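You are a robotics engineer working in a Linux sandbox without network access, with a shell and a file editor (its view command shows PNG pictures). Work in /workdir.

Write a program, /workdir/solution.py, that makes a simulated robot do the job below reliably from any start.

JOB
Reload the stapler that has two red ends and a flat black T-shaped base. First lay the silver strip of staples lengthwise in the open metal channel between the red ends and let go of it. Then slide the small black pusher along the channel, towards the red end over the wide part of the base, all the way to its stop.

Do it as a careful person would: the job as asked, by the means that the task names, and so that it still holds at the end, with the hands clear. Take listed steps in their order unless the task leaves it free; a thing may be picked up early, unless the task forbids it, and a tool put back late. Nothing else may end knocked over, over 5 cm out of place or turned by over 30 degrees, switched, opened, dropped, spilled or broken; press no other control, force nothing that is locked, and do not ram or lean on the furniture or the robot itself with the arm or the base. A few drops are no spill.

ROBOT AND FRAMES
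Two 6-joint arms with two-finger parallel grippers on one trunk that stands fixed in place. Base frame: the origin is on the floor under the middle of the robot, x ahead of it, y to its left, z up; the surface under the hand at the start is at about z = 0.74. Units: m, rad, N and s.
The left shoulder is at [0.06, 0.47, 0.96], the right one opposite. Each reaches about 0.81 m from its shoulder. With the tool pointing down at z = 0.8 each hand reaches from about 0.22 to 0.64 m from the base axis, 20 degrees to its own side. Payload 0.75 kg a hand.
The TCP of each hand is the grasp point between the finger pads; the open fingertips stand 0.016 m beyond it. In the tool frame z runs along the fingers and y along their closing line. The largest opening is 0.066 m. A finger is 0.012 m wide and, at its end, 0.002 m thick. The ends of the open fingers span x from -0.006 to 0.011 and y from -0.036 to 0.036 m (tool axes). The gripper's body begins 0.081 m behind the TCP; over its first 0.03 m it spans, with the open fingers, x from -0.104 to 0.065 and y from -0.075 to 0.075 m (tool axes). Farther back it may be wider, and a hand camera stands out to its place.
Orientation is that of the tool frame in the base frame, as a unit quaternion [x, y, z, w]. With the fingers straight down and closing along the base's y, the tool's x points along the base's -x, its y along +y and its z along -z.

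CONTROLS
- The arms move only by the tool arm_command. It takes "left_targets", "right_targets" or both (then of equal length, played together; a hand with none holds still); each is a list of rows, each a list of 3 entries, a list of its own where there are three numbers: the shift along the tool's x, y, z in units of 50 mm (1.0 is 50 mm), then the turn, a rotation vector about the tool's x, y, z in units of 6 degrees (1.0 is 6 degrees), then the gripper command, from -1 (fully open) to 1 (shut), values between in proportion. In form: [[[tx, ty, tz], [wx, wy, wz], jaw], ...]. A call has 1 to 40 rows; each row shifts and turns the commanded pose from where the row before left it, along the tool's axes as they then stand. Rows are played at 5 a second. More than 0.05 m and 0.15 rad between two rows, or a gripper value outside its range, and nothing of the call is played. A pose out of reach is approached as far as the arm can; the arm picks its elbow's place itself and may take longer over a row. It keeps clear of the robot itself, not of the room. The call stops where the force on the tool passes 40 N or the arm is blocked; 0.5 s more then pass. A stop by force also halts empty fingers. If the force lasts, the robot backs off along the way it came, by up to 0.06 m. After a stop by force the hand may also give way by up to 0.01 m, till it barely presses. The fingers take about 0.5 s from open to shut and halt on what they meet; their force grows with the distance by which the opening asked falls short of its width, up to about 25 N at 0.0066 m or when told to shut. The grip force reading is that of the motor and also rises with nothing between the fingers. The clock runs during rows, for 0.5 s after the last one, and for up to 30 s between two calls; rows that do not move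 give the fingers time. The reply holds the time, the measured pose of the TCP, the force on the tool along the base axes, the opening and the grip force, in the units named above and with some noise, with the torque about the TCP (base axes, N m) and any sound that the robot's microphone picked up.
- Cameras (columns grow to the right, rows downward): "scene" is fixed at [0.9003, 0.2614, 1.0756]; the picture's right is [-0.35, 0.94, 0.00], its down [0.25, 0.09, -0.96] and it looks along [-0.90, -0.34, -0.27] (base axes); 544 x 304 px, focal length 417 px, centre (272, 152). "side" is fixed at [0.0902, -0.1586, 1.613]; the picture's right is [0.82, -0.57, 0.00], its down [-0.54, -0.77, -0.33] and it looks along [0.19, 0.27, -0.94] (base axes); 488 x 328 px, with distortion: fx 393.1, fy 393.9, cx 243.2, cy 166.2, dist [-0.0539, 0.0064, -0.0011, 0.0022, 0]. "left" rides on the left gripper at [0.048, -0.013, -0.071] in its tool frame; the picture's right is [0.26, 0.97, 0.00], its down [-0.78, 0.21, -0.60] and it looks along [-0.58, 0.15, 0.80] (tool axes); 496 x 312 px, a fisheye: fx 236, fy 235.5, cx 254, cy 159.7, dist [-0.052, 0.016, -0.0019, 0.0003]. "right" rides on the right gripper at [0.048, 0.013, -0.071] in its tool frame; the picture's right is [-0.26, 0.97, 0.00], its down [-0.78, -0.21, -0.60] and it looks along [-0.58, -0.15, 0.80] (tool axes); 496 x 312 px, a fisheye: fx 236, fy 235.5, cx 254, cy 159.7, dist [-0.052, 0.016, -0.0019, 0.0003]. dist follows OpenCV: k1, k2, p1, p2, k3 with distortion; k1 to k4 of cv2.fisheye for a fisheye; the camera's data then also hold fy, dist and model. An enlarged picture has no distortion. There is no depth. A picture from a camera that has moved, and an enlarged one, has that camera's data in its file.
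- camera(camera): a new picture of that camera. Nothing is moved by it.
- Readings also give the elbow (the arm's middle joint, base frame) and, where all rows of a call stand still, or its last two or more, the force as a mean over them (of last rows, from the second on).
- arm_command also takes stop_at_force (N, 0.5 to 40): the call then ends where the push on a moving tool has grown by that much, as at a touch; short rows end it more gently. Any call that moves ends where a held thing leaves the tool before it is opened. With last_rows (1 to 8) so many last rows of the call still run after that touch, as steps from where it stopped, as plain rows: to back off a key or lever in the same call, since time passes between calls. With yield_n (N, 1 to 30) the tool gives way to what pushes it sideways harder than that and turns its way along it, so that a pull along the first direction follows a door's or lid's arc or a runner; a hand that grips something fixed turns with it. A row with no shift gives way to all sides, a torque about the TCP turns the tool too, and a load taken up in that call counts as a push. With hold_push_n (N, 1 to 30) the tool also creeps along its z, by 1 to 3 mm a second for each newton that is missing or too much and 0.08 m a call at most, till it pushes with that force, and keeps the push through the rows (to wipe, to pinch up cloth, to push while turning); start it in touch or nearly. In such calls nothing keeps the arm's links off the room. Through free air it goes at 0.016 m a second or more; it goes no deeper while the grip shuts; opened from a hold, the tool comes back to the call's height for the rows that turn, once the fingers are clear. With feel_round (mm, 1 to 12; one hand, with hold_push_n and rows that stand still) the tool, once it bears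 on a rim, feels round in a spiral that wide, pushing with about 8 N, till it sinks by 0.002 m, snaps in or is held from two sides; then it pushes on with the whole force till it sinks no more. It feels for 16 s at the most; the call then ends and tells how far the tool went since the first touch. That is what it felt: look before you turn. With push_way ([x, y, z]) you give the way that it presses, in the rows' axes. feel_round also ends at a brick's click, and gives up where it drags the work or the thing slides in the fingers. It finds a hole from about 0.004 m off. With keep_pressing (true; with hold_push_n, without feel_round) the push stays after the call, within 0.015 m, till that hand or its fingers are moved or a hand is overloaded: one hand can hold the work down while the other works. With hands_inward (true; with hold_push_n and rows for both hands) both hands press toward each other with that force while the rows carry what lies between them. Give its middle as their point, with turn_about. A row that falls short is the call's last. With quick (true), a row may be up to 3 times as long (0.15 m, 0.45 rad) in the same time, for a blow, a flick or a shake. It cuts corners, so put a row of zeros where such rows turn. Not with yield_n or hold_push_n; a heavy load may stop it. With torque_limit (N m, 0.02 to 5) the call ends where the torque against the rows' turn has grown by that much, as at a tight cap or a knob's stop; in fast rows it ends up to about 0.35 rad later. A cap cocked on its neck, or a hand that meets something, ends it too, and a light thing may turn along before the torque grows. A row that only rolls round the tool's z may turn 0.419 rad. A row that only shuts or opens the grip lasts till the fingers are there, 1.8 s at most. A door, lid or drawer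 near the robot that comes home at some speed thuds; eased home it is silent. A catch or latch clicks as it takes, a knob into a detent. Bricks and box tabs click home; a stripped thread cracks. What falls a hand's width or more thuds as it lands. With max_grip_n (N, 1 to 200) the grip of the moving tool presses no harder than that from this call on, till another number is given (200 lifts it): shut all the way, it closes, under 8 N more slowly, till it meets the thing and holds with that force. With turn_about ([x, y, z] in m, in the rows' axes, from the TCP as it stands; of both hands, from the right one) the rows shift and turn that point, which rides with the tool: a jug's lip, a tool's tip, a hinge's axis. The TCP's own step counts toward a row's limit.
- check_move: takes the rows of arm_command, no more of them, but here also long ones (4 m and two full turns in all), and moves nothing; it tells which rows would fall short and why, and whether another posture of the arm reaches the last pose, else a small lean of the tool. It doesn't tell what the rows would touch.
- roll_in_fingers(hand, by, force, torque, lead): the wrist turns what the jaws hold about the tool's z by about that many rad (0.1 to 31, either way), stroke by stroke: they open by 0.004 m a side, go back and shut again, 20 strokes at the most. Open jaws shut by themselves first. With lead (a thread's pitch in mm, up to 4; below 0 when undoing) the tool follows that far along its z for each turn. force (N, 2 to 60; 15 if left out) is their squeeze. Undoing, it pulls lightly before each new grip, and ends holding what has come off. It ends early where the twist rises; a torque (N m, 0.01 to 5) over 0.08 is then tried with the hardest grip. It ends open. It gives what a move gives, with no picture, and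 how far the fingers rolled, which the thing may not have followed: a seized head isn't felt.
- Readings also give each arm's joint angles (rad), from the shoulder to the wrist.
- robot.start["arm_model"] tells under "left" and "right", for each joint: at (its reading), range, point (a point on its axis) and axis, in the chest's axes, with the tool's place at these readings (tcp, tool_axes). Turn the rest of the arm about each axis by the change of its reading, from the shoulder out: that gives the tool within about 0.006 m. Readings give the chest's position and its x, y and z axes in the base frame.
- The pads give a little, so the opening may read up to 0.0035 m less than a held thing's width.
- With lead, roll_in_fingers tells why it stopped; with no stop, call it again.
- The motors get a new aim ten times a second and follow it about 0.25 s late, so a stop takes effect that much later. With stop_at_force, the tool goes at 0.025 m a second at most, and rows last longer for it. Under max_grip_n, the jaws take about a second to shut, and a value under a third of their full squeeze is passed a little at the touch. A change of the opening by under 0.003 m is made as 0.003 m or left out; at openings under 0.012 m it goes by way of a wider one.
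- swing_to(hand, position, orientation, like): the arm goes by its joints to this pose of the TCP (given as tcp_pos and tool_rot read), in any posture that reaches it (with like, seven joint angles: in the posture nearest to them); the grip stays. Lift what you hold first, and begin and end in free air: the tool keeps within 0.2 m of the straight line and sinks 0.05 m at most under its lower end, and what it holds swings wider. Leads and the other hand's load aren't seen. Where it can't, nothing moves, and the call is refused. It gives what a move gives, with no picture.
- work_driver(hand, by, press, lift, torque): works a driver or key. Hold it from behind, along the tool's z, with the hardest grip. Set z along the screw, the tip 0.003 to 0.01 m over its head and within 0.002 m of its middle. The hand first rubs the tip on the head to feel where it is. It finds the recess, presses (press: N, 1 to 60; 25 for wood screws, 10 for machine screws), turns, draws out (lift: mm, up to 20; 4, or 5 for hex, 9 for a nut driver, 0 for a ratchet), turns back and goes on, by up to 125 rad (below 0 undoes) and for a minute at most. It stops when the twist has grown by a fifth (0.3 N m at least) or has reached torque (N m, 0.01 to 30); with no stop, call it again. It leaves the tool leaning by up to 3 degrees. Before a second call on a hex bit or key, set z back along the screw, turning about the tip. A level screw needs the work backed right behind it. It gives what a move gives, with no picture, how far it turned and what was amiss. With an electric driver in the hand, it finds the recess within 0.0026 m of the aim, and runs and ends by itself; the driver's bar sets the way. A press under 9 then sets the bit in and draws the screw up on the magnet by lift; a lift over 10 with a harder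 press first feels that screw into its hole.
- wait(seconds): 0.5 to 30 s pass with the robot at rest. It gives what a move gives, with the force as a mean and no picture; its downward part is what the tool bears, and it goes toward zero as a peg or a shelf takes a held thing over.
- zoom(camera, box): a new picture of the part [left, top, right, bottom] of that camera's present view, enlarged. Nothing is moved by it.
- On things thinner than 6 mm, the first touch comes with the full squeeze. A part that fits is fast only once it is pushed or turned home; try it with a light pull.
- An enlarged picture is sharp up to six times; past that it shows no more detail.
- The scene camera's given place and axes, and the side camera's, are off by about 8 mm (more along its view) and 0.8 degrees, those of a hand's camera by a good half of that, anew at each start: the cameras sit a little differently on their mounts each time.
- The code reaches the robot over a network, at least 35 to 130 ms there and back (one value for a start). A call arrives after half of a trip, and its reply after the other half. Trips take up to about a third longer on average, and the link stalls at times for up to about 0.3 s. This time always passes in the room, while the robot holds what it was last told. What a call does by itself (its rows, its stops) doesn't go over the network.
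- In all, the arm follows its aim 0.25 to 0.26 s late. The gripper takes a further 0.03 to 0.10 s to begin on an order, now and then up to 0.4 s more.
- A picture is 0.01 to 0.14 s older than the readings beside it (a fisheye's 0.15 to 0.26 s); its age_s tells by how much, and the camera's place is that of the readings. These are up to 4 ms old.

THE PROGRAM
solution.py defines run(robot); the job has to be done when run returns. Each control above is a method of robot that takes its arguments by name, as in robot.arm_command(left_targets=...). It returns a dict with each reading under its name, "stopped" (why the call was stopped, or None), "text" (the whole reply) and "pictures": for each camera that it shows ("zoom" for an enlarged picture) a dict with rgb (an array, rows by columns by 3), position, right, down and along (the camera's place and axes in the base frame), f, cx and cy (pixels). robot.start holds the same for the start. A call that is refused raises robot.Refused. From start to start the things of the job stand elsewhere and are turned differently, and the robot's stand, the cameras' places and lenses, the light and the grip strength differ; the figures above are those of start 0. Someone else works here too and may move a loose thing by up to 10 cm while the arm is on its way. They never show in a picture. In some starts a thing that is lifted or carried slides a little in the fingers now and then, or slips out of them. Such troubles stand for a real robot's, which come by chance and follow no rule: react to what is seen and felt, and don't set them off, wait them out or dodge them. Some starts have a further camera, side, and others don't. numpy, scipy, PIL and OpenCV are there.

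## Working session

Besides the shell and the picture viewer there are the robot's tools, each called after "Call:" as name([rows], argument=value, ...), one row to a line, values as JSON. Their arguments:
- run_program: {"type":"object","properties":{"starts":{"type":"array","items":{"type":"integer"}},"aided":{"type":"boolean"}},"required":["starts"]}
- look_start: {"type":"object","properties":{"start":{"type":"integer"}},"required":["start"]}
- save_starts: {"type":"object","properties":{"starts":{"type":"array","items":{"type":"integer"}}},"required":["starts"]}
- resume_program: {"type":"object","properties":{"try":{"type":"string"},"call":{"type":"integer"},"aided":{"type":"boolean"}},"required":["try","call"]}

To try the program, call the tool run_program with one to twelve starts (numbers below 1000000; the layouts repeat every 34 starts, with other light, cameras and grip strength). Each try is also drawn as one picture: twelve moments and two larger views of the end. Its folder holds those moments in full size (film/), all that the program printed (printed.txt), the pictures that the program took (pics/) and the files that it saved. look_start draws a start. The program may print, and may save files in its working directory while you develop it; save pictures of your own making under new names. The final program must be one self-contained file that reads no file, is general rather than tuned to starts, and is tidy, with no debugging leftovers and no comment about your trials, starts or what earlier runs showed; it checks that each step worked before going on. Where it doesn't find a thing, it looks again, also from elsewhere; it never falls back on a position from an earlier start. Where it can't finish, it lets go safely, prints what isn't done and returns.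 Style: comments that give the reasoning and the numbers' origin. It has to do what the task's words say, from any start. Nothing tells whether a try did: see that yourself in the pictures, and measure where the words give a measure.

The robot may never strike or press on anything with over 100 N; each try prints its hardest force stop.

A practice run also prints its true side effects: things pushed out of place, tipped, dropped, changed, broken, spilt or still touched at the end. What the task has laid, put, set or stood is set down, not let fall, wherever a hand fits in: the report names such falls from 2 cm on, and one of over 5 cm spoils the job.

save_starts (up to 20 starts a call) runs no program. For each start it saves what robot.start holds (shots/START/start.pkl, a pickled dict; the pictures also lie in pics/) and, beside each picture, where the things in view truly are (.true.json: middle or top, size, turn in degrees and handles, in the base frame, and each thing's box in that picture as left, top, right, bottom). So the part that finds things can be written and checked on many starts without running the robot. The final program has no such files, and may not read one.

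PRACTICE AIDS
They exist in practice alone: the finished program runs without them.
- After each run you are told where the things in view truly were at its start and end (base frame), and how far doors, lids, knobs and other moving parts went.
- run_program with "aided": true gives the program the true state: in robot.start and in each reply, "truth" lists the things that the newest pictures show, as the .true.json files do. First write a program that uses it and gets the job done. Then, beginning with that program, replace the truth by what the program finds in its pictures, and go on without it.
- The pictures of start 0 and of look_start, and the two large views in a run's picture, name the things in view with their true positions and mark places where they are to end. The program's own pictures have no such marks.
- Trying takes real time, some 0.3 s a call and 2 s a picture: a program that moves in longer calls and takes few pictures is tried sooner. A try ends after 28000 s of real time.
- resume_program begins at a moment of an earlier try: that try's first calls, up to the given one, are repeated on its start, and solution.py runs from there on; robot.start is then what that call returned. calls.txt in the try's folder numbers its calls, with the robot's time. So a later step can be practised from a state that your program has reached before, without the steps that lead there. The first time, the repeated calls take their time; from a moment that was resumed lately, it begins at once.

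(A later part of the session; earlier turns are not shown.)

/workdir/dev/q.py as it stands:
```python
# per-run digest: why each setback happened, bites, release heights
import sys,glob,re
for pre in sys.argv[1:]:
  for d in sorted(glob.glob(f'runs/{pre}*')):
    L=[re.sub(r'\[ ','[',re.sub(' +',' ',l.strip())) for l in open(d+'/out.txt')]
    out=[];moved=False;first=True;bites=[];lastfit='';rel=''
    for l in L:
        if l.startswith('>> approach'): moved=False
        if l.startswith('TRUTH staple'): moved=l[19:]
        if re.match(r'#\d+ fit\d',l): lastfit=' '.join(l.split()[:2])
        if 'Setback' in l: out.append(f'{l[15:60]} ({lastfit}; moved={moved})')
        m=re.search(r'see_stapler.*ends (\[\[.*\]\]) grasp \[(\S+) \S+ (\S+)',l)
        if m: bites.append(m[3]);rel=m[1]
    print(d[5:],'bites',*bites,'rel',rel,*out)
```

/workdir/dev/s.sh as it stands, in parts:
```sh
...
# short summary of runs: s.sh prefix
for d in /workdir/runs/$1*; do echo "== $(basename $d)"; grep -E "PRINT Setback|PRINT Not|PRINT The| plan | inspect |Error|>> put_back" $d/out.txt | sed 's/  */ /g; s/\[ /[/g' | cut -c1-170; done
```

Call:
run_program(starts=[34,35,36,37,38,39,40,41,42,43,44,45], aided=true)

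```text
start 34: the program ran to its end; ended at 121 s after 76 calls; force stops 0; side effects: none; picture: runs/015_start34/film.png
truly, at the start (base frame, m): staple strip middle [0.303, 0.213, 0.744], turned -53.0 degrees; booklet stapler staple channel top [0.34, -0.08, 0.776], turned 180.0 degrees; booklet stapler staple pusher middle [0.34, -0.15, 0.793], slid to 0.0 (shut 0.0, open 0.046); booklet stapler arm middle [0.34, -0.01, 0.785], turned to -0.0 degrees (shut 0.0, open 5.0); booklet stapler middle [0.34, -0.05, 0.765], turned 180.0 degrees; rubber stamp middle [0.5, -0.27, 0.753], turned -90.0 degrees; rubber stamp middle [0.44, -0.34, 0.753], turned -84.0 degrees; card blank middle [0.46, 0.26, 0.741], turned -91.0 degrees; ink cube middle [0.54, 0.12, 0.755], turned -100.0 degrees; gift tag middle [0.633, -0.1, 0.741], turned -94.0 degrees; gift tag middle [0.633, -0.19, 0.741], turned -85.0 degrees; open ink pad middle [0.62, -0.32, 0.747], turned -90.0 degrees; card blank middle [0.46, 0.42, 0.741], turned -88.0 degrees
truly, at the end (base frame, m): staple strip middle [0.342, -0.048, 0.78], turned 0.0 degrees; booklet stapler staple channel top [0.341, -0.08, 0.776], turned -180.0 degrees; booklet stapler staple pusher middle [0.342, -0.104, 0.793], slid to 0.046 (shut 0.0, open 0.046); envelope middle [0.46, -0.49, 0.741], turned -88.0 degrees; rubber stamp middle [0.44, -0.34, 0.753], turned -84.0 degrees; card blank middle [0.46, 0.42, 0.741], turned -88.0 degrees; card scrap middle [0.47, 0.59, 0.741], turned -80.0 degrees; card blank middle [0.46, 0.26, 0.741], turned -91.0 degrees; rubber stamp middle [0.5, -0.27, 0.753], turned -90.0 degrees; card scrap middle [0.46, 0.67, 0.742], turned -65.0 degrees; powdered card middle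 [0.47, -0.67, 0.741], turned -92.0 degrees; card scrap middle [0.47, 0.68, 0.741], turned -110.0 degrees; die press die lid middle [0.6, 0.626, 0.8], turned to -0.7 degrees (shut 0.0, open 115.0); die press cutting plate middle [0.6, 0.63, 0.791], slid to 0.0 (shut 0.0, open 0.28); card scrap middle [0.64, -0.45, 0.741], turned -105.0 degrees; open ink pad middle [0.62, -0.32, 0.747], turned -90.0 degrees
truly, parts that move: booklet stapler staple pusher slides from 0 (shut) to 46 (open) mm: 0 at the start, 0 to 46 on the way, 46 at the end; booklet stapler arm turns from 0 (shut) to 5 (open) degrees: -0 at the start, -0 to -0 on the way, -0 at the end; die press die lid turns from 0 (shut) to 115 (open) degrees: -0.7 at the start, -0.7 to -0.7 on the way, -0.7 at the end; die press cutting plate slides from 0 (shut) to 280 (open) mm: 0 at the start, 0 to 0 on the way, 0 at the end; stamp platform lid turns from 0 (shut) to 168 (open) degrees: -0.8 at the start, -0.8 to -0.8 on the way, -0.8 at the end
Done: the strip lies in the channel and the pusher is at its stop.

start 35: the program ran to its end; ended at 102 s after 61 calls; force stops 0; side effects: none; picture: runs/015_start35/film.png
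truly, at the start (base frame, m): staple strip middle [0.269, 0.252, 0.744], turned -58.0 degrees; booklet stapler staple channel top [0.34, -0.13, 0.776], turned 180.0 degrees; booklet stapler staple pusher middle [0.34, -0.2, 0.793], slid to 0.0 (shut 0.0, open 0.046); rubber stamp middle [0.44, -0.39, 0.753], turned -84.0 degrees; rubber stamp middle [0.5, -0.32, 0.753], turned -90.0 degrees; booklet stapler arm middle [0.34, -0.06, 0.785], turned to -0.0 degrees (shut 0.0, open 5.0); booklet stapler middle [0.34, -0.1, 0.765], turned 180.0 degrees; open ink pad middle [0.62, -0.37, 0.747], turned -90.0 degrees; gift tag middle [0.633, -0.24, 0.741], turned -85.0 degrees; envelope middle [0.46, -0.54, 0.741], turned -88.0 degrees; gift tag middle [0.633, -0.15, 0.741], turned -94.0 degrees; card blank middle [0.46, 0.21, 0.741], turned -91.0 degrees; ink cube middle [0.54, 0.07, 0.755], turned -100.0 degrees; card scrap middle [0.64, -0.5, 0.741], turned -105.0 degrees
truly, at the end (base frame, m): staple strip middle [0.34, -0.098, 0.78], turned 0.0 degrees; booklet stapler staple channel top [0.34, -0.13, 0.776], turned 180.0 degrees; booklet stapler staple pusher middle [0.34, -0.154, 0.793], slid to 0.046 (shut 0.0, open 0.046); rubber stamp middle [0.44, -0.39, 0.753], turned -84.0 degrees; card blank middle [0.46, 0.37, 0.741], turned -88.0 degrees; envelope middle [0.46, -0.54, 0.741], turned -88.0 degrees; card scrap middle [0.47, 0.54, 0.741], turned -80.0 degrees; rubber stamp middle [0.5, -0.32, 0.753], turned -90.0 degrees; card scrap middle [0.46, 0.62, 0.742], turned -65.0 degrees; card scrap middle [0.47, 0.63, 0.741], turned -110.0 degrees; die press die lid middle [0.6, 0.576, 0.8], turned to -0.7 degrees (shut 0.0, open 115.0); die press cutting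 plate middle [0.6, 0.58, 0.791], slid to 0.0 (shut 0.0, open 0.28); card blank middle [0.46, 0.21, 0.741], turned -91.0 degrees; open ink pad middle [0.62, -0.37, 0.747], turned -90.0 degrees; powdered card middle [0.47, -0.72, 0.741], turned -92.0 degrees; card scrap middle [0.64, -0.5, 0.741], turned -105.0 degrees
truly, parts that move: booklet stapler staple pusher slides from 0 (shut) to 46 (open) mm: 0 at the start, 0 to 46 on the way, 46 at the end; booklet stapler arm turns from 0 (shut) to 5 (open) degrees: -0 at the start, -0 to -0 on the way, -0 at the end; die press die lid turns from 0 (shut) to 115 (open) degrees: -0.7 at the start, -0.7 to -0.7 on the way, -0.7 at the end; die press cutting plate slides from 0 (shut) to 280 (open) mm: 0 at the start, 0 to 0 on the way, 0 at the end; stamp platform lid turns from 0 (shut) to 168 (open) degrees: -0.8 at the start, -0.8 to -0.8 on the way, -0.8 at the end
Done: the strip lies in the channel and the pusher is at its stop.

start 36: the program ran to its end; ended at 117 s after 61 calls; force stops 0; side effects: none; picture: runs/015_start36/film.png
truly, at the start (base frame, m): staple strip middle [0.398, 0.315, 0.744], turned 175.0 degrees; booklet stapler staple channel top [0.39, -0.08, 0.776], turned 180.0 degrees; booklet stapler staple pusher middle [0.39, -0.15, 0.793], slid to 0.0 (shut 0.0, open 0.046); booklet stapler arm middle [0.39, -0.01, 0.785], turned to -0.0 degrees (shut 0.0, open 5.0); card blank middle [0.51, 0.26, 0.741], turned -91.0 degrees; ink cube middle [0.59, 0.12, 0.755], turned -100.0 degrees; booklet stapler middle [0.39, -0.05, 0.765], turned 180.0 degrees; rubber stamp middle [0.49, -0.34, 0.753], turned -84.0 degrees; rubber stamp middle [0.55, -0.27, 0.753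], turned -90.0 degrees; card blank middle [0.51, 0.42, 0.741], turned -88.0 degrees; card blank middle [0.67, 0.3, 0.741], turned -91.0 degrees; gift tag middle [0.683, -0.19, 0.741], turned -85.0 degrees; open ink pad middle [0.67, -0.32, 0.747], turned -90.0 degrees; gift tag middle [0.683, -0.1, 0.741], turned -94.0 degrees; envelope middle [0.51, -0.49, 0.741], turned -88.0 degrees; stamp platform lid middle [0.752, 0.09, 0.762], turned to -0.8 degrees (shut 0.0, open 168.0)
truly, at the end (base frame, m): staple strip middle [0.391, -0.048, 0.78], turned 0.0 degrees; booklet stapler staple channel top [0.39, -0.08, 0.776], turned -180.0 degrees; booklet stapler staple pusher middle [0.39, -0.104, 0.793], slid to 0.046 (shut 0.0, open 0.046); rubber stamp middle [0.49, -0.34, 0.753], turned -84.0 degrees; card blank middle [0.51, 0.42, 0.741], turned -88.0 degrees; envelope middle [0.51, -0.49, 0.741], turned -88.0 degrees; card scrap middle [0.52, 0.59, 0.741], turned -80.0 degrees; card blank middle [0.51, 0.26, 0.741], turned -91.0 degrees; rubber stamp middle [0.55, -0.27, 0.753], turned -90.0 degrees; card scrap middle [0.51, 0.67, 0.742], turned -65.0 degrees; powdered card middle [0.52, -0.67, 0.741], turned -92.0 degrees; card scrap middle [0.52, 0.68, 0.741], turned -110.0 degrees; die press die lid middle [0.65, 0.626, 0.8], turned to -0.7 degrees (shut 0.0, open 115.0); die press cutting plate middle [0.65, 0.63, 0.791], slid to 0.0 (shut 0.0, open 0.28); open ink pad middle [0.67, -0.32, 0.747], turned -90.0 degrees; card scrap middle [0.69, -0.45, 0.741], turned -105.0 degrees
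truly, parts that move: booklet stapler staple pusher slides from 0 (shut) to 46 (open) mm: 0 at the start, 0 to 46 on the way, 46 at the end; booklet stapler arm turns from 0 (shut) to 5 (open) degrees: -0 at the start, -0 to -0 on the way, -0 at the end; stamp platform lid turns from 0 (shut) to 168 (open) degrees: -0.8 at the start, -0.8 to -0.8 on the way, -0.8 at the end; die press die lid turns from 0 (shut) to 115 (open) degrees: -0.7 at the start, -0.7 to -0.7 on the way, -0.7 at the end; die press cutting plate slides from 0 (shut) to 280 (open) mm: 0 at the start, 0 to 0 on the way, 0 at the end
Done: the strip lies in the channel and the pusher is at its stop.

start 37: the program ran to its end; ended at 133 s after 78 calls; force stops 0; side effects: none; picture: runs/015_start37/film.png
truly, at the start (base frame, m): staple strip middle [0.358, 0.228, 0.744], turned -141.0 degrees; booklet stapler staple channel top [0.39, -0.08, 0.776], turned 180.0 degrees; booklet stapler staple pusher middle [0.39, -0.15, 0.793], slid to 0.0 (shut 0.0, open 0.046); booklet stapler arm middle [0.39, -0.01, 0.785], turned to -0.0 degrees (shut 0.0, open 5.0); booklet stapler middle [0.39, -0.05, 0.765], turned 180.0 degrees; rubber stamp middle [0.55, -0.27, 0.753], turned -90.0 degrees; rubber stamp middle [0.49, -0.34, 0.753], turned -84.0 degrees; card blank middle [0.51, 0.26, 0.741], turned -91.0 degrees; ink cube middle [0.59, 0.12, 0.755], turned -100.0 degrees; gift tag middle [0.683, -0.19, 0.741], turned -85.0 degrees; gift tag middle [0.683, -0.1, 0.741], turned -94.0 degrees; open ink pad middle [0.67, -0.32, 0.747], turned -90.0 degrees; envelope middle [0.51, -0.49, 0.741], turned -88.0 degrees; card blank middle [0.51, 0.42, 0.741], turned -88.0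 degrees
truly, at the end (base frame, m): staple strip middle [0.389, -0.048, 0.78], turned 0.0 degrees; booklet stapler staple channel top [0.388, -0.08, 0.776], turned 180.0 degrees; booklet stapler staple pusher middle [0.388, -0.104, 0.793], slid to 0.046 (shut 0.0, open 0.046); rubber stamp middle [0.49, -0.34, 0.753], turned -84.0 degrees; card blank middle [0.51, 0.42, 0.741], turned -88.0 degrees; envelope middle [0.51, -0.49, 0.741], turned -88.0 degrees; card scrap middle [0.52, 0.59, 0.741], turned -80.0 degrees; card blank middle [0.51, 0.26, 0.741], turned -91.0 degrees; rubber stamp middle [0.55, -0.27, 0.753], turned -90.0 degrees; card scrap middle [0.51, 0.67, 0.742], turned -65.0 degrees; powdered card middle [0.52, -0.67, 0.741], turned -92.0 degrees; card scrap middle [0.52, 0.68, 0.741], turned -110.0 degrees; die press die lid middle [0.65, 0.626, 0.8], turned to -0.7 degrees (shut 0.0, open 115.0); die press cutting plate middle [0.65, 0.63, 0.791], slid to 0.0 (shut 0.0, open 0.28); open ink pad middle [0.67, -0.32, 0.747], turned -90.0 degrees; card scrap middle [0.69, -0.45, 0.741], turned -105.0 degrees
truly, parts that move: booklet stapler staple pusher slides from 0 (shut) to 46 (open) mm: 0 at the start, 0 to 46 on the way, 46 at the end; booklet stapler arm turns from 0 (shut) to 5 (open) degrees: -0 at the start, -0 to -0 on the way, -0 at the end; die press die lid turns from 0 (shut) to 115 (open) degrees: -0.7 at the start, -0.7 to -0.7 on the way, -0.7 at the end; die press cutting plate slides from 0 (shut) to 280 (open) mm: 0 at the start, 0 to 0 on the way, 0 at the end; stamp platform lid turns from 0 (shut) to 168 (open) degrees: -0.8 at the start, -0.8 to -0.8 on the way, -0.8 at the end
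Setback: the strip is not where it was
Done: the strip lies in the channel and the pusher is at its stop.

start 38: the program ran to its end; ended at 158 s after 120 calls; force stops 0; side effects: none; picture: runs/015_start38/film.png
truly, at the start (base frame, m): staple strip middle [0.261, 0.152, 0.744], turned 129.0 degrees; booklet stapler staple channel top [0.34, -0.13, 0.776], turned 180.0 degrees; booklet stapler staple pusher middle [0.34, -0.2, 0.793], slid to 0.0 (shut 0.0, open 0.046); booklet stapler arm middle [0.34, -0.06, 0.785], turned to -0.0 degrees (shut 0.0, open 5.0); rubber stamp middle [0.5, -0.32, 0.753], turned -90.0 degrees; booklet stapler middle [0.34, -0.1, 0.765], turned 180.0 degrees; rubber stamp middle [0.44, -0.39, 0.753], turned -84.0 degrees; ink cube middle [0.54, 0.07, 0.755], turned -100.0 degrees; card blank middle [0.46, 0.21, 0.741], turned -91.0 degrees; gift tag middle [0.633, -0.24, 0.741], turned -85.0 degrees; open ink pad middle [0.62, -0.37, 0.747], turned -90.0 degrees; gift tag middle [0.633, -0.15, 0.741], turned -94.0 degrees; envelope middle [0.46, -0.54, 0.741], turned -88.0 degrees; eyelet press lever middle [0.821, -0.17, 0.941], turned to -0.0 degrees (shut 0.0, open 46.0); stamp platform lid middle [0.702, 0.04, 0.762], turned to -0.8 degrees (shut 0.0, open 168.0); card blank middle [0.62, 0.25, 0.741], turned -91.0 degrees
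truly, at the end (base frame, m): staple strip middle [0.34, -0.096, 0.78], turned -180.0 degrees; booklet stapler staple channel top [0.341, -0.128, 0.776], turned -180.0 degrees; booklet stapler staple pusher middle [0.341, -0.152, 0.793], slid to 0.046 (shut 0.0, open 0.046); rubber stamp middle [0.44, -0.39, 0.753], turned -84.0 degrees; card blank middle [0.46, 0.37, 0.741], turned -88.0 degrees; envelope middle [0.46, -0.54, 0.741], turned -88.0 degrees; card scrap middle [0.47, 0.54, 0.741], turned -80.0 degrees; rubber stamp middle [0.5, -0.32, 0.753], turned -90.0 degrees; card scrap middle [0.46, 0.62, 0.742], turned -65.0 degrees; card scrap middle [0.47, 0.63, 0.741], turned -110.0 degrees; die press die lid middle [0.6, 0.576, 0.8], turned to -0.7 degrees (shut 0.0, open 115.0); die press cutting plate middle [0.6, 0.58, 0.791], slid to 0.0 (shut 0.0, open 0.28); card blank middle [0.46, 0.21, 0.741], turned -91.0 degrees; open ink pad middle [0.62, -0.37, 0.747], turned -90.0 degrees; powdered card middle [0.47, -0.72, 0.741], turned -92.0 degrees; card scrap middle [0.64, -0.5, 0.741], turned -105.0 degrees
truly, parts that move: booklet stapler staple pusher slides from 0 (shut) to 46 (open) mm: 0 at the start, 0 to 46 on the way, 46 at the end; booklet stapler arm turns from 0 (shut) to 5 (open) degrees: -0 at the start, -0 to -0 on the way, -0 at the end; eyelet press lever turns from 0 (shut) to 46 (open) degrees: -0 at the start, -0 to -0 on the way, -0 at the end; stamp platform lid turns from 0 (shut) to 168 (open) degrees: -0.8 at the start, -0.8 to -0.8 on the way, -0.8 at the end; die press die lid turns from 0 (shut) to 115 (open) degrees: -0.7 at the start, -0.7 to -0.7 on the way, -0.7 at the end; die press cutting plate slides from 0 (shut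) to 280 (open) mm: 0 at the start, 0 to 0 on the way, 0 at the end
Setback: the strip is not where it was
Setback: the left arm stopped: left hand out of reach, approached as far as the arm can
Done: the strip lies in the channel and the pusher is at its stop.

start 39: the program ran to its end; ended at 122 s after 66 calls; force stops 0; side effects: none; picture: runs/015_start39/film.png
truly, at the start (base frame, m): staple strip middle [0.321, 0.395, 0.744], turned -173.0 degrees; booklet stapler staple channel top [0.34, -0.03, 0.776], turned 180.0 degrees; booklet stapler staple pusher middle [0.34, -0.1, 0.793], slid to 0.0 (shut 0.0, open 0.046); card blank middle [0.46, 0.31, 0.741], turned -91.0 degrees; booklet stapler arm middle [0.34, 0.04, 0.785], turned to -0.0 degrees (shut 0.0, open 5.0); ink cube middle [0.54, 0.17, 0.755], turned -100.0 degrees; booklet stapler middle [0.34, 0.0, 0.765], turned 180.0 degrees; card blank middle [0.62, 0.35, 0.741], turned -91.0 degrees; card blank middle [0.46, 0.47, 0.741], turned -88.0 degrees; rubber stamp middle [0.5, -0.22, 0.753], turned -90.0 degrees; rubber stamp middle [0.44, -0.29, 0.753], turned -84.0 degrees; stamp platform lid middle [0.702, 0.14, 0.762], turned to -0.8 degrees (shut 0.0, open 168.0); stamp platform middle [0.71, 0.14, 0.753], turned -90.0 degrees; die press crank middle [0.74, 0.526, 0.912], turned to 0.0 degrees (shut 0.0, open 360.0); heart punch lever middle [0.837, 0.348, 0.922], turned to -0.0 degrees (shut 0.0, open 46.0)
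truly, at the end (base frame, m): staple strip middle [0.341, 0.002, 0.78], turned 0.0 degrees; booklet stapler staple channel top [0.34, -0.03, 0.776], turned 180.0 degrees; booklet stapler staple pusher middle [0.34, -0.054, 0.793], slid to 0.046 (shut 0.0, open 0.046); envelope middle [0.46, -0.44, 0.741], turned -88.0 degrees; card blank middle [0.46, 0.47, 0.741], turned -88.0 degrees; rubber stamp middle [0.44, -0.29, 0.753], turned -84.0 degrees; card blank middle [0.46, 0.31, 0.741], turned -91.0 degrees; powdered card middle [0.47, -0.62, 0.741], turned -92.0 degrees; card scrap middle [0.47, 0.64, 0.741], turned -80.0 degrees; rubber stamp middle [0.5, -0.22, 0.753], turned -90.0 degrees; card scrap middle [0.46, 0.72, 0.742], turned -65.0 degrees; card blank middle [0.62, 0.35, 0.741], turned -91.0 degrees; card scrap middle [0.64, -0.4, 0.741], turned -105.0 degrees; card scrap middle [0.47, 0.73, 0.741], turned -110.0 degrees; die press die lid middle [0.6, 0.676, 0.8], turned to -0.7 degrees (shut 0.0, open 115.0); die press cutting plate middle [0.6, 0.68, 0.791], slid to 0.0 (shut 0.0, open 0.28)
truly, parts that move: booklet stapler staple pusher slides from 0 (shut) to 46 (open) mm: 0 at the start, 0 to 46 on the way, 46 at the end; booklet stapler arm turns from 0 (shut) to 5 (open) degrees: -0 at the start, -0 to -0 on the way, -0 at the end; stamp platform lid turns from 0 (shut) to 168 (open) degrees: -0.8 at the start, -0.8 to -0.8 on the way, -0.8 at the end; die press crank turns from 0 (shut) to 360 (open) degrees: 0 at the start, 0 to 0 on the way, 0 at the end; heart punch lever turns from 0 (shut) to 46 (open) degrees: -0 at the start, -0 to -0 on the way, -0 at the end; die press die lid turns from 0 (shut) to 115 (open) degrees: -0.7 at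 the start, -0.7 to -0.7 on the way, -0.7 at the end; die press cutting plate slides from 0 (shut) to 280 (open) mm: 0 at the start, 0 to 0 on the way, 0 at the end
Done: the strip lies in the channel and the pusher is at its stop.

start 40: the program ran to its end; ended at 148 s after 100 calls; force stops 0; side effects: none; picture: runs/015_start40/film.png
truly, at the start (base frame, m): staple strip middle [0.289, 0.188, 0.744], turned -95.0 degrees; booklet stapler staple channel top [0.34, -0.03, 0.776], turned 180.0 degrees; booklet stapler staple pusher middle [0.34, -0.1, 0.793], slid to 0.0 (shut 0.0, open 0.046); booklet stapler arm middle [0.34, 0.04, 0.785], turned to -0.0 degrees (shut 0.0, open 5.0); ink cube middle [0.54, 0.17, 0.755], turned -100.0 degrees; booklet stapler middle [0.34, 0.0, 0.765], turned 180.0 degrees; card blank middle [0.46, 0.31, 0.741], turned -91.0 degrees; rubber stamp middle [0.44, -0.29, 0.753], turned -84.0 degrees; rubber stamp middle [0.5, -0.22, 0.753], turned -90.0 degrees; stamp platform lid middle [0.702, 0.14, 0.762], turned to -0.8 degrees (shut 0.0, open 168.0); card blank middle [0.62, 0.35, 0.741], turned -91.0 degrees; gift tag middle [0.633, -0.05, 0.741], turned -94.0 degrees; stamp platform middle [0.71, 0.14, 0.753], turned -90.0 degrees; card blank middle [0.46, 0.47, 0.741], turned -88.0 degrees; gift tag middle [0.633, -0.14, 0.741], turned -85.0 degrees; open ink pad middle [0.62, -0.27, 0.747], turned -90.0 degrees
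truly, at the end (base frame, m): staple strip middle [0.34, 0.002, 0.78], turned 0.0 degrees; booklet stapler staple channel top [0.34, -0.03, 0.776], turned 180.0 degrees; booklet stapler staple pusher middle [0.34, -0.054, 0.793], slid to 0.046 (shut 0.0, open 0.046); envelope middle [0.46, -0.44, 0.741], turned -88.0 degrees; card blank middle [0.46, 0.47, 0.741], turned -88.0 degrees; rubber stamp middle [0.44, -0.29, 0.753], turned -84.0 degrees; card blank middle [0.46, 0.31, 0.741], turned -91.0 degrees; powdered card middle [0.47, -0.62, 0.741], turned -92.0 degrees; card scrap middle [0.47, 0.64, 0.741], turned -80.0 degrees; rubber stamp middle [0.5, -0.22, 0.753], turned -90.0 degrees; card scrap middle [0.46, 0.72, 0.742], turned -65.0 degrees; card blank middle [0.62, 0.35, 0.741], turned -91.0 degrees; card scrap middle [0.64, -0.4, 0.741], turned -105.0 degrees; card scrap middle [0.47, 0.73, 0.741], turned -110.0 degrees; die press die lid middle [0.6, 0.676, 0.8], turned to -0.7 degrees (shut 0.0, open 115.0); die press cutting plate middle [0.6, 0.68, 0.791], slid to 0.0 (shut 0.0, open 0.28)
truly, parts that move: booklet stapler staple pusher slides from 0 (shut) to 46 (open) mm: 0 at the start, 0 to 46 on the way, 46 at the end; booklet stapler arm turns from 0 (shut) to 5 (open) degrees: -0 at the start, -0 to -0 on the way, -0 at the end; stamp platform lid turns from 0 (shut) to 168 (open) degrees: -0.8 at the start, -0.8 to -0.8 on the way, -0.8 at the end; die press die lid turns from 0 (shut) to 115 (open) degrees: -0.7 at the start, -0.7 to -0.7 on the way, -0.7 at the end; die press cutting plate slides from 0 (shut) to 280 (open) mm: 0 at the start, 0 to 0 on the way, 0 at the end
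Setback: the strip is not where it was
Done: the strip lies in the channel and the pusher is at its stop.

start 41: the program ran to its end; ended at 135 s after 84 calls; force stops 0; side effects: none; picture: runs/015_start41/film.png
truly, at the start (base frame, m): staple strip middle [0.316, 0.316, 0.744], turned -86.0 degrees; booklet stapler staple channel top [0.34, -0.08, 0.776], turned 180.0 degrees; booklet stapler staple pusher middle [0.34, -0.15, 0.793], slid to 0.0 (shut 0.0, open 0.046); booklet stapler arm middle [0.34, -0.01, 0.785], turned to -0.0 degrees (shut 0.0, open 5.0); rubber stamp middle [0.5, -0.27, 0.753], turned -90.0 degrees; rubber stamp middle [0.44, -0.34, 0.753], turned -84.0 degrees; booklet stapler middle [0.34, -0.05, 0.765], turned 180.0 degrees; card blank middle [0.46, 0.26, 0.741], turned -91.0 degrees; ink cube middle [0.54, 0.12, 0.755], turned -100.0 degrees; gift tag middle [0.633, -0.19, 0.741], turned -85.0 degrees; open ink pad middle [0.62, -0.32, 0.747], turned -90.0 degrees; gift tag middle [0.633, -0.1, 0.741], turned -94.0 degrees; envelope middle [0.46, -0.49, 0.741], turned -88.0 degrees; card blank middle [0.46, 0.42, 0.741], turned -88.0 degrees; card blank middle [0.62, 0.3, 0.741], turned -91.0 degrees; stamp platform lid middle [0.702, 0.09, 0.762], turned to -0.8 degrees (shut 0.0, open 168.0)
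truly, at the end (base frame, m): staple strip middle [0.342, -0.049, 0.78], turned 0.0 degrees; booklet stapler staple channel top [0.341, -0.08, 0.776], turned -180.0 degrees; booklet stapler staple pusher middle [0.341, -0.105, 0.793], slid to 0.0457 (shut 0.0, open 0.046); rubber stamp middle [0.44, -0.34, 0.753], turned -84.0 degrees; card blank middle [0.46, 0.42, 0.741], turned -88.0 degrees; envelope middle [0.46, -0.49, 0.741], turned -88.0 degrees; card scrap middle [0.47, 0.59, 0.741], turned -80.0 degrees; card blank middle [0.46, 0.26, 0.741], turned -91.0 degrees; rubber stamp middle [0.5, -0.27, 0.753], turned -90.0 degrees; card scrap middle [0.46, 0.67, 0.742], turned -65.0 degrees; powdered card middle [0.47, -0.67, 0.741], turned -92.0 degrees; card scrap middle [0.47, 0.68, 0.741], turned -110.0 degrees; die press die lid middle [0.6, 0.626, 0.8], turned to -0.7 degrees (shut 0.0, open 115.0); die press cutting plate middle [0.6, 0.63, 0.791], slid to 0.0 (shut 0.0, open 0.28); card scrap middle [0.64, -0.45, 0.741], turned -105.0 degrees; open ink pad middle [0.62, -0.32, 0.747], turned -90.0 degrees
truly, parts that move: booklet stapler staple pusher slides from 0 (shut) to 46 (open) mm: 0 at the start, 0 to 45.7 on the way, 45.7 at the end; booklet stapler arm turns from 0 (shut) to 5 (open) degrees: -0 at the start, -0 to -0 on the way, -0 at the end; stamp platform lid turns from 0 (shut) to 168 (open) degrees: -0.8 at the start, -0.8 to -0.8 on the way, -0.8 at the end; die press die lid turns from 0 (shut) to 115 (open) degrees: -0.7 at the start, -0.7 to -0.7 on the way, -0.7 at the end; die press cutting plate slides from 0 (shut) to 280 (open) mm: 0 at the start, 0 to 0 on the way, 0 at the end
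Setback: the strip is not where it was
Done: the strip lies in the channel and the pusher is at its stop.

start 42: the program ran to its end; ended at 120 s after 69 calls; force stops 0; side effects: none; picture: runs/015_start42/film.png
truly, at the start (base frame, m): staple strip middle [0.322, 0.113, 0.744], turned -119.0 degrees; booklet stapler staple channel top [0.34, -0.13, 0.776], turned 180.0 degrees; booklet stapler staple pusher middle [0.34, -0.2, 0.793], slid to 0.0 (shut 0.0, open 0.046); rubber stamp middle [0.44, -0.39, 0.753], turned -84.0 degrees; rubber stamp middle [0.5, -0.32, 0.753], turned -90.0 degrees; booklet stapler arm middle [0.34, -0.06, 0.785], turned to -0.0 degrees (shut 0.0, open 5.0); booklet stapler middle [0.34, -0.1, 0.765], turned 180.0 degrees; open ink pad middle [0.62, -0.37, 0.747], turned -90.0 degrees; envelope middle [0.46, -0.54, 0.741], turned -88.0 degrees; ink cube middle [0.54, 0.07, 0.755], turned -100.0 degrees; card blank middle [0.46, 0.21, 0.741], turned -91.0 degrees; gift tag middle [0.633, -0.24, 0.741], turned -85.0 degrees; card scrap middle [0.64, -0.5, 0.741], turned -105.0 degrees; gift tag middle [0.633, -0.15, 0.741], turned -94.0 degrees; card blank middle [0.46, 0.37, 0.741], turned -88.0 degrees; card blank middle [0.62, 0.25, 0.741], turned -91.0 degrees
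truly, at the end (base frame, m): staple strip middle [0.341, -0.098, 0.78], turned 0.0 degrees; booklet stapler staple channel top [0.34, -0.13, 0.776], turned -180.0 degrees; booklet stapler staple pusher middle [0.34, -0.154, 0.793], slid to 0.046 (shut 0.0, open 0.046); rubber stamp middle [0.44, -0.39, 0.753], turned -84.0 degrees; card blank middle [0.46, 0.37, 0.741], turned -88.0 degrees; envelope middle [0.46, -0.54, 0.741], turned -88.0 degrees; card scrap middle [0.47, 0.54, 0.741], turned -80.0 degrees; rubber stamp middle [0.5, -0.32, 0.753], turned -90.0 degrees; card scrap middle [0.46, 0.62, 0.742], turned -65.0 degrees; card scrap middle [0.47, 0.63, 0.741], turned -110.0 degrees; die press die lid middle [0.6, 0.576, 0.8], turned to -0.7 degrees (shut 0.0, open 115.0); die press cutting plate middle [0.6, 0.58, 0.791], slid to 0.0 (shut 0.0, open 0.28); card blank middle [0.46, 0.21, 0.741], turned -91.0 degrees; open ink pad middle [0.62, -0.37, 0.747], turned -90.0 degrees; powdered card middle [0.47, -0.72, 0.741], turned -92.0 degrees; card scrap middle [0.64, -0.5, 0.741], turned -105.0 degrees
truly, parts that move: booklet stapler staple pusher slides from 0 (shut) to 46 (open) mm: 0 at the start, 0 to 46 on the way, 46 at the end; booklet stapler arm turns from 0 (shut) to 5 (open) degrees: -0 at the start, -0 to -0 on the way, -0 at the end; die press die lid turns from 0 (shut) to 115 (open) degrees: -0.7 at the start, -0.7 to -0.7 on the way, -0.7 at the end; die press cutting plate slides from 0 (shut) to 280 (open) mm: 0 at the start, 0 to 0 on the way, 0 at the end; stamp platform lid turns from 0 (shut) to 168 (open) degrees: -0.8 at the start, -0.8 to -0.8 on the way, -0.8 at the end
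Done: the strip lies in the channel and the pusher is at its stop.

start 43: the program ran to its end; ended at 1393 s after 1563 calls; force stops 0; side effects: none; picture: runs/015_start43/film.png
truly, at the start (base frame, m): staple strip middle [0.238, 0.239, 0.744], turned -16.0 degrees; booklet stapler staple channel top [0.34, -0.08, 0.776], turned 180.0 degrees; booklet stapler staple pusher middle [0.34, -0.15, 0.793], slid to 0.0 (shut 0.0, open 0.046); booklet stapler arm middle [0.34, -0.01, 0.785], turned to -0.0 degrees (shut 0.0, open 5.0); booklet stapler middle [0.34, -0.05, 0.765], turned 180.0 degrees; rubber stamp middle [0.5, -0.27, 0.753], turned -90.0 degrees; rubber stamp middle [0.44, -0.34, 0.753], turned -84.0 degrees; gift tag middle [0.633, -0.19, 0.741], turned -85.0 degrees; gift tag middle [0.633, -0.1, 0.741], turned -94.0 degrees; open ink pad middle [0.62, -0.32, 0.747], turned -90.0 degrees; ink cube middle [0.54, 0.12, 0.755], turned -100.0 degrees; card blank middle [0.46, 0.26, 0.741], turned -91.0 degrees; envelope middle [0.46, -0.49, 0.741], turned -88.0 degrees; eyelet press lever middle [0.821, -0.12, 0.941], turned to -0.0 degrees (shut 0.0, open 46.0)
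truly, at the end (base frame, m): staple strip middle [0.15, 0.229, 0.744], turned -19.0 degrees; booklet stapler staple channel top [0.34, -0.08, 0.776], turned 180.0 degrees; booklet stapler staple pusher middle [0.34, -0.15, 0.793], slid to 0.0 (shut 0.0, open 0.046); envelope middle [0.46, -0.49, 0.741], turned -88.0 degrees; card blank middle [0.46, 0.42, 0.741], turned -88.0 degrees; rubber stamp middle [0.44, -0.34, 0.753], turned -84.0 degrees; card scrap middle [0.47, 0.59, 0.741], turned -80.0 degrees; card blank middle [0.46, 0.26, 0.741], turned -91.0 degrees; rubber stamp middle [0.5, -0.27, 0.753], turned -90.0 degrees; card scrap middle [0.46, 0.67, 0.742], turned -65.0 degrees; powdered card middle [0.47, -0.67, 0.741], turned -92.0 degrees; card scrap middle [0.47, 0.68, 0.741], turned -110.0 degrees; die press die lid middle [0.6, 0.626, 0.8], turned to -0.7 degrees (shut 0.0, open 115.0); die press cutting plate middle [0.6, 0.63, 0.791], slid to 0.0 (shut 0.0, open 0.28); card scrap middle [0.64, -0.45, 0.741], turned -105.0 degrees; open ink pad middle [0.62, -0.32, 0.747], turned -90.0 degrees
truly, parts that move: booklet stapler staple pusher slides from 0 (shut) to 46 (open) mm: 0 at the start, 0 to 0 on the way, 0 at the end; booklet stapler arm turns from 0 (shut) to 5 (open) degrees: -0 at the start, -0 to -0 on the way, -0 at the end; eyelet press lever turns from 0 (shut) to 46 (open) degrees: -0 at the start, -0 to -0 on the way, -0 at the end; die press die lid turns from 0 (shut) to 115 (open) degrees: -0.7 at the start, -0.7 to -0.7 on the way, -0.7 at the end; die press cutting plate slides from 0 (shut) to 280 (open) mm: 0 at the start, 0 to 0 on the way, 0 at the end; stamp platform lid turns from 0 (shut) to 168 (open) degrees: -0.8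 at the start, -0.8 to -0.8 on the way, -0.8 at the end; die press crank turns from 0 (shut) to 360 (open) degrees: 0 at the start, 0 to 0 on the way, 0 at the end
Setback: the strip is not where it was
Setback: the strip of staples is nowhere to be seen
Setback: the strip of staples is nowhere to be seen
Setback: the strip of staples is nowhere to be seen
Setback: the strip of staples is nowhere to be seen
Setback: the strip of staples is nowhere to be seen
Setback: the strip of staples is nowhere to be seen
Setback: the strip of staples is nowhere to be seen
Setback: the strip of staples is nowhere to be seen
Setback: the strip of staples is nowhere to be seen
Setback: the strip of staples is nowhere to be seen
Setback: the strip of staples is nowhere to be seen
Setback: the strip of staples is nowhere to be seen
Setback: the strip of staples is nowhere to be seen
Not done: the strip is not in the channel, and the pusher is not at its stop.

start 44: the program ran to its end; ended at 123 s after 78 calls; force stops 0; side effects: none; picture: runs/015_start44/film.png
truly, at the start (base frame, m): staple strip middle [0.28, 0.271, 0.744], turned -24.0 degrees; booklet stapler staple channel top [0.34, -0.08, 0.776], turned 180.0 degrees; booklet stapler staple pusher middle [0.34, -0.15, 0.793], slid to 0.0 (shut 0.0, open 0.046); booklet stapler arm middle [0.34, -0.01, 0.785], turned to -0.0 degrees (shut 0.0, open 5.0); booklet stapler middle [0.34, -0.05, 0.765], turned 180.0 degrees; ink cube middle [0.54, 0.12, 0.755], turned -100.0 degrees; card blank middle [0.46, 0.26, 0.741], turned -91.0 degrees; rubber stamp middle [0.5, -0.27, 0.753], turned -90.0 degrees; rubber stamp middle [0.44, -0.34, 0.753], turned -84.0 degrees; card blank middle [0.46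, 0.42, 0.741], turned -88.0 degrees; gift tag middle [0.633, -0.1, 0.741], turned -94.0 degrees; gift tag middle [0.633, -0.19, 0.741], turned -85.0 degrees
truly, at the end (base frame, m): staple strip middle [0.339, -0.048, 0.78], turned 0.0 degrees; booklet stapler staple channel top [0.34, -0.08, 0.776], turned 180.0 degrees; booklet stapler staple pusher middle [0.34, -0.104, 0.793], slid to 0.046 (shut 0.0, open 0.046); envelope middle [0.46, -0.49, 0.741], turned -88.0 degrees; rubber stamp middle [0.44, -0.34, 0.753], turned -84.0 degrees; card blank middle [0.46, 0.42, 0.741], turned -88.0 degrees; card scrap middle [0.47, 0.59, 0.741], turned -80.0 degrees; card blank middle [0.46, 0.26, 0.741], turned -91.0 degrees; rubber stamp middle [0.5, -0.27, 0.753], turned -90.0 degrees; card scrap middle [0.46, 0.67, 0.742], turned -65.0 degrees; powdered card middle [0.47, -0.67, 0.741], turned -92.0 degrees; card scrap middle [0.47, 0.68, 0.741], turned -110.0 degrees; die press die lid middle [0.6, 0.626, 0.8], turned to -0.7 degrees (shut 0.0, open 115.0); die press cutting plate middle [0.6, 0.63, 0.791], slid to 0.0 (shut 0.0, open 0.28); card scrap middle [0.64, -0.45, 0.741], turned -105.0 degrees; open ink pad middle [0.62, -0.32, 0.747], turned -90.0 degrees
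truly, parts that move: booklet stapler staple pusher slides from 0 (shut) to 46 (open) mm: 0 at the start, 0 to 46 on the way, 46 at the end; booklet stapler arm turns from 0 (shut) to 5 (open) degrees: -0 at the start, -0 to -0 on the way, -0 at the end; die press die lid turns from 0 (shut) to 115 (open) degrees: -0.7 at the start, -0.7 to -0.7 on the way, -0.7 at the end; die press cutting plate slides from 0 (shut) to 280 (open) mm: 0 at the start, 0 to 0 on the way, 0 at the end; die press crank turns from 0 (shut) to 360 (open) degrees: 0 at the start, 0 to 0 on the way, 0 at the end; stamp platform lid turns from 0 (shut) to 168 (open) degrees: -0.8 at the start, -0.8 to -0.8 on the way, -0.8 at the end
Done: the strip lies in the channel and the pusher is at its stop.

start 45: the program ran to its end; ended at 180 s after 120 calls; force stops 0; side effects: none; picture: runs/015_start45/film.png
truly, at the start (base frame, m): staple strip middle [0.243, 0.253, 0.744], turned -57.0 degrees; booklet stapler staple channel top [0.34, -0.08, 0.776], turned -180.0 degrees; booklet stapler staple pusher middle [0.34, -0.15, 0.793], slid to 0.0 (shut 0.0, open 0.046); booklet stapler arm middle [0.34, -0.01, 0.785], turned to -0.0 degrees (shut 0.0, open 5.0); rubber stamp middle [0.44, -0.34, 0.753], turned -84.0 degrees; rubber stamp middle [0.5, -0.27, 0.753], turned -90.0 degrees; booklet stapler middle [0.34, -0.05, 0.765], turned -180.0 degrees; open ink pad middle [0.62, -0.32, 0.747], turned -90.0 degrees; gift tag middle [0.633, -0.19, 0.741], turned -85.0 degrees; ink cube middle [0.54, 0.12, 0.755], turned -100.0 degrees; card blank middle [0.46, 0.26, 0.741], turned -91.0 degrees; envelope middle [0.46, -0.49, 0.741], turned -88.0 degrees;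 gift tag middle [0.633, -0.1, 0.741], turned -94.0 degrees
truly, at the end (base frame, m): staple strip middle [0.341, -0.048, 0.78], turned 0.0 degrees; booklet stapler staple channel top [0.341, -0.08, 0.776], turned -180.0 degrees; booklet stapler staple pusher middle [0.341, -0.104, 0.793], slid to 0.0459 (shut 0.0, open 0.046); envelope middle [0.46, -0.49, 0.741], turned -88.0 degrees; rubber stamp middle [0.44, -0.34, 0.753], turned -84.0 degrees; card blank middle [0.46, 0.42, 0.741], turned -88.0 degrees; card scrap middle [0.47, 0.59, 0.741], turned -80.0 degrees; card blank middle [0.46, 0.26, 0.741], turned -91.0 degrees; rubber stamp middle [0.5, -0.27, 0.753], turned -90.0 degrees; powdered card middle [0.47, -0.67, 0.741], turned -92.0 degrees; card scrap middle [0.46, 0.67, 0.742], turned -65.0 degrees; card scrap middle [0.47, 0.68, 0.741], turned -110.0 degrees; die press die lid middle [0.6, 0.626, 0.8], turned to -0.7 degrees (shut 0.0, open 115.0); die press cutting plate middle [0.6, 0.63, 0.791], slid to 0.0 (shut 0.0, open 0.28); card scrap middle [0.64, -0.45, 0.741], turned -105.0 degrees; open ink pad middle [0.62, -0.32, 0.747], turned -90.0 degrees
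truly, parts that move: booklet stapler staple pusher slides from 0 (shut) to 46 (open) mm: 0 at the start, 0 to 45.9 on the way, 45.9 at the end; booklet stapler arm turns from 0 (shut) to 5 (open) degrees: -0 at the start, -0 to -0 on the way, -0 at the end; die press die lid turns from 0 (shut) to 115 (open) degrees: -0.7 at the start, -0.7 to -0.7 on the way, -0.7 at the end; die press cutting plate slides from 0 (shut) to 280 (open) mm: 0 at the start, 0 to 0 on the way, 0 at the end; stamp platform lid turns from 0 (shut) to 168 (open) degrees: -0.8 at the start, -0.8 to -0.8 on the way, -0.8 at the end
Setback: the strip is not where it was
Done: the strip lies in the channel and the pusher is at its stop.
```

```bash
cd /workdir && python3 dev/q.py 015 | cut -c1-330; for s in 38 45; do echo == $s; grep -E " plan |>> (drag|find|pick|appr|place)|TRUTH staple|PRINT" runs/015_start$s/out.txt | sed 's/  */ /g; s/\[ /[/g' | cut -c1-130 | tr '\n' ';' | sed 's/TRUTH staple strip/S/g; s/TRUTH booklet stapler/W/g' | cut -c1-1800; echo; done
```

```text
015_start34 bites -4.7 -4.8 -4.7 -4.7 rel [[29.5 -0.4 45.7] [-70.5 -1.1 45.9]]
015_start35 bites -4.4 -4.4 -4.4 -4.4 rel [[31.7 0.7 46.8] [-68.3 -0. 46.6]]
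015_start36 bites -0.9 -0.9 -0.9 -0.8 rel [[30.2 -0.6 43.6] [-69.8 -0.8 43.4]]
015_start37 bites -2. -1.9 -2. -2. rel [[29.1 1.2 45. ] [-70.9 1.3 45. ]] the strip is not where it was (#12 fit5; moved=[0.29, 0.241, 0.744] -140.0)
015_start38 bites -2.7 -2.7 -2.7 -2.7 -2.7 -2.7 rel [[29.3 -0.8 44.2] [-70.7 -0.5 44.7]] the strip is not where it was (#21 fit16; moved=[0.19, 0.187, 0.744] 130.0) the left arm stopped: left hand out of reach, (#37 fit35; moved=False)
015_start39 bites -6.6 -6.6 -6.6 -6.6 rel [[29.5 -2. 47. ] [-70.5 -1. 47.6]]
015_start40 bites -5.6 -5.6 -5.6 -5.6 rel [[31.3 0.5 45.5] [-68.7 0.6 45.3]] the strip is not where it was (#19 fit9; moved=[0.367, 0.192, 0.744] -96.0)
015_start41 bites -5.2 -5.2 -5.2 -5.2 -5.2 rel [[29.8 0.2 45.7] [-70.2 0.2 45.9]] the strip is not where it was (#15 fit6; moved=[0.292, 0.384, 0.744] -93.0)
015_start42 bites -4.7 -4.7 -4.7 -4.7 -4.7 rel [[29.2 -0.8 46.6] [-70.8 -0.9 46.9]]
015_start43 bites rel  the strip is not where it was (#15 fit6; moved=[0.15, 0.229, 0.744] -19.0) the strip of staples is nowhere to be seen (#134 fit195; moved=[0.15, 0.229, 0.744] -19.0) the strip of staples is nowhere to be seen (#253 fit381; moved=[0.15, 0.229, 0.744] -19.0) the strip of staples is nowhere to be seen (#372 f
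015_start44 bites -4.3 -4.3 -4.3 -4.3 rel [[31.4 0.4 46.6] [-68.6 0.3 47.3]]
015_start45 bites -5. -5.1 -5.1 -5.1 -5.1 -5.1 rel [[31.6 -0.7 46.6] [-68.4 -1.1 45.9]] the strip is not where it was (#19 fit7; moved=[0.166, 0.208, 0.744] -57.0)
== 38
 S [0.261, 0.152, 0.744] 129.0;>> find_strip;>> approach; plan left 4.01 strip [269.3 147.6 752.2 0. 0. -141.3] grasp [0. 0. -4. -0. -24. 0.] target [-20. 0. 54. 0. 0. 180.] cpu 3.0;>> pick ; S [0.256, 0.154, 0.744] 129.0; S [0.234, 0.166, 0.744] 129.0; S [0.19, 0.187, 0.744] 130.0;PRINT Setback: the strip is not where it was;>> find_strip;>> approach; plan left 5.25 strip [198.9 182.9 752. 0. 0. -140.2] grasp [-20. 0.3 -2.3 -8.7 -23.8 3.5] target [-20. 0. 54. 0. 0. 180.] cpu 0.6;>> pick ;PRINT Setback: the left arm stopped: left hand out of reach, approached as far as the arm can;>> find_strip;>> approach; plan left 4.59 strip [207.9 191.5 749.2 0. 0. -140.2] grasp [-20. 0.3 -2.3 -8.7 -23.8 3.5] target [-20. 0. 54. 0. 0. 180.] cpu 0.;>> pick ; S [0.189, 0.188, 0.745] 131.0; S [0.235, 0.188, 0.756] 131.0; S [0.235, 0.189, 0.793] 131.0;>> place left ; S [0.292, 0.02, 0.792] -180.0; S [0.29, 0.022, 0.828] -179.0; S [0.345, -0.131, 0.828] -179.0; S [0.34, -0.119, 0.803] -180.0; S [0.339, -0.12, 0.807] 180.0; S [0.339, -0.12, 0.806] 180.0; S [0.338, -0.12, 0.806] 179.0; S [0.34, -0.122, 0.81] 179.0; S [0.34, -0.118, 0.808] 180.0; S [0.339, -0.119, 0.807] 180.0; S [0.34, -0.122, 0.814] 180.0; S [0.339, -0.122, 0.799] 179.0; S [0.339, -0.122, 0.796] -180.0; S [0.341, -0.121, 0.794] 180.0; S [0.341, -0.121, 0.793] 180.0; S [0.341, -0.12, 0.793] 180.0; S [0.341, -0.123, 0.799] 180.0; S [0.342, -0.124, 0.792] 180.0; S [0.34, -0.122, 0.788] 180.0; S [0.34, -0.122, 0.78] 180.0; S [0.34, -0.098, 0.78] -180.0; S [0.34, -0.096, 0.78] -180.0;PRINT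 Done: the strip lies in the channel and the pusher is at its stop.;

== 45
 S [0.243, 0.253, 0.744] -57.0;>> find_strip;>> approach; plan left 1.87 strip [275.4 267.4 749.9 0. 0. -146.4] grasp [0. 0. -4.6 -0. -16. 0. ] target [-20. 0. 54. 0. 0. 180.] cpu 2.4; plan left 2.15 strip [242.2 256.8 743.5 0. 0. -146.4] grasp [0. 0. -4. -0. -24. 0.] target [-20. 0. 54. 0. 0. 180.] cpu 1.4;>> pick ; S [0.166, 0.208, 0.744] -57.0;PRINT Setback: the strip is not where it was;>> find_strip;>> approach; plan left 4.55 strip [171.5 211.3 748. 0. 0. 33.6] grasp [34.6 2.3 2.9 -0. -35. 146.4] target [90. 0. 0. 0. 0. 0.] cpu 0.3;>> drag ; S [0.21, 0.207, 0.744] -60.0;>> approach; plan left 2.23 strip [262.9 217.5 743.7 -0. 0. -146.4] grasp [0. 0. -4. -0. -24. 0.] target [-20. 0. 54. 0. 0. 180.] cpu 2.0; plan left 4.05 strip [213.9 208.6 740.3 0. -0. -146.4] grasp [-20. 0.3 -2.3 -8.7 -23.8 3.5] target [-20. 0. 54. 0. 0. 180.] cpu 0;>> pick ; S [0.21, 0.206, 0.745] -59.0; S [0.243, 0.204, 0.759] -59.0; S [0.242, 0.204, 0.8] -60.0;>> place left ; S [0.319, 0.06, 0.8] -5.0; S [0.316, 0.061, 0.836] -5.0; S [0.377, -0.058, 0.841] -6.0; S [0.343, -0.07, 0.809] 1.0; S [0.342, -0.068, 0.809] 1.0; S [0.344, -0.068, 0.811] 1.0; S [0.341, -0.071, 0.815] 0.0; S [0.341, -0.071, 0.816] 0.0; S [0.34, -0.072, 0.801] 0.0; S [0.342, -0.071, 0.799] 0.0; S [0.341, -0.071, 0.798] 0.0; S [0.339, -0.069, 0.796] 0.0; S [0.34, -0.071, 0.799] 0.0; S [0.341, -0.072, 0.793] 0.0; S [0.34, -0.069, 0.789] 0.0; S [0.341, -0.07, 0.79] 0.0; S [0.34, -0.07, 0.78] 1.0; S [0.341, -0.048, 0.78] 0.0;PRINT Done: the strip lies in the channel and the pusher is at its stop.;
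```

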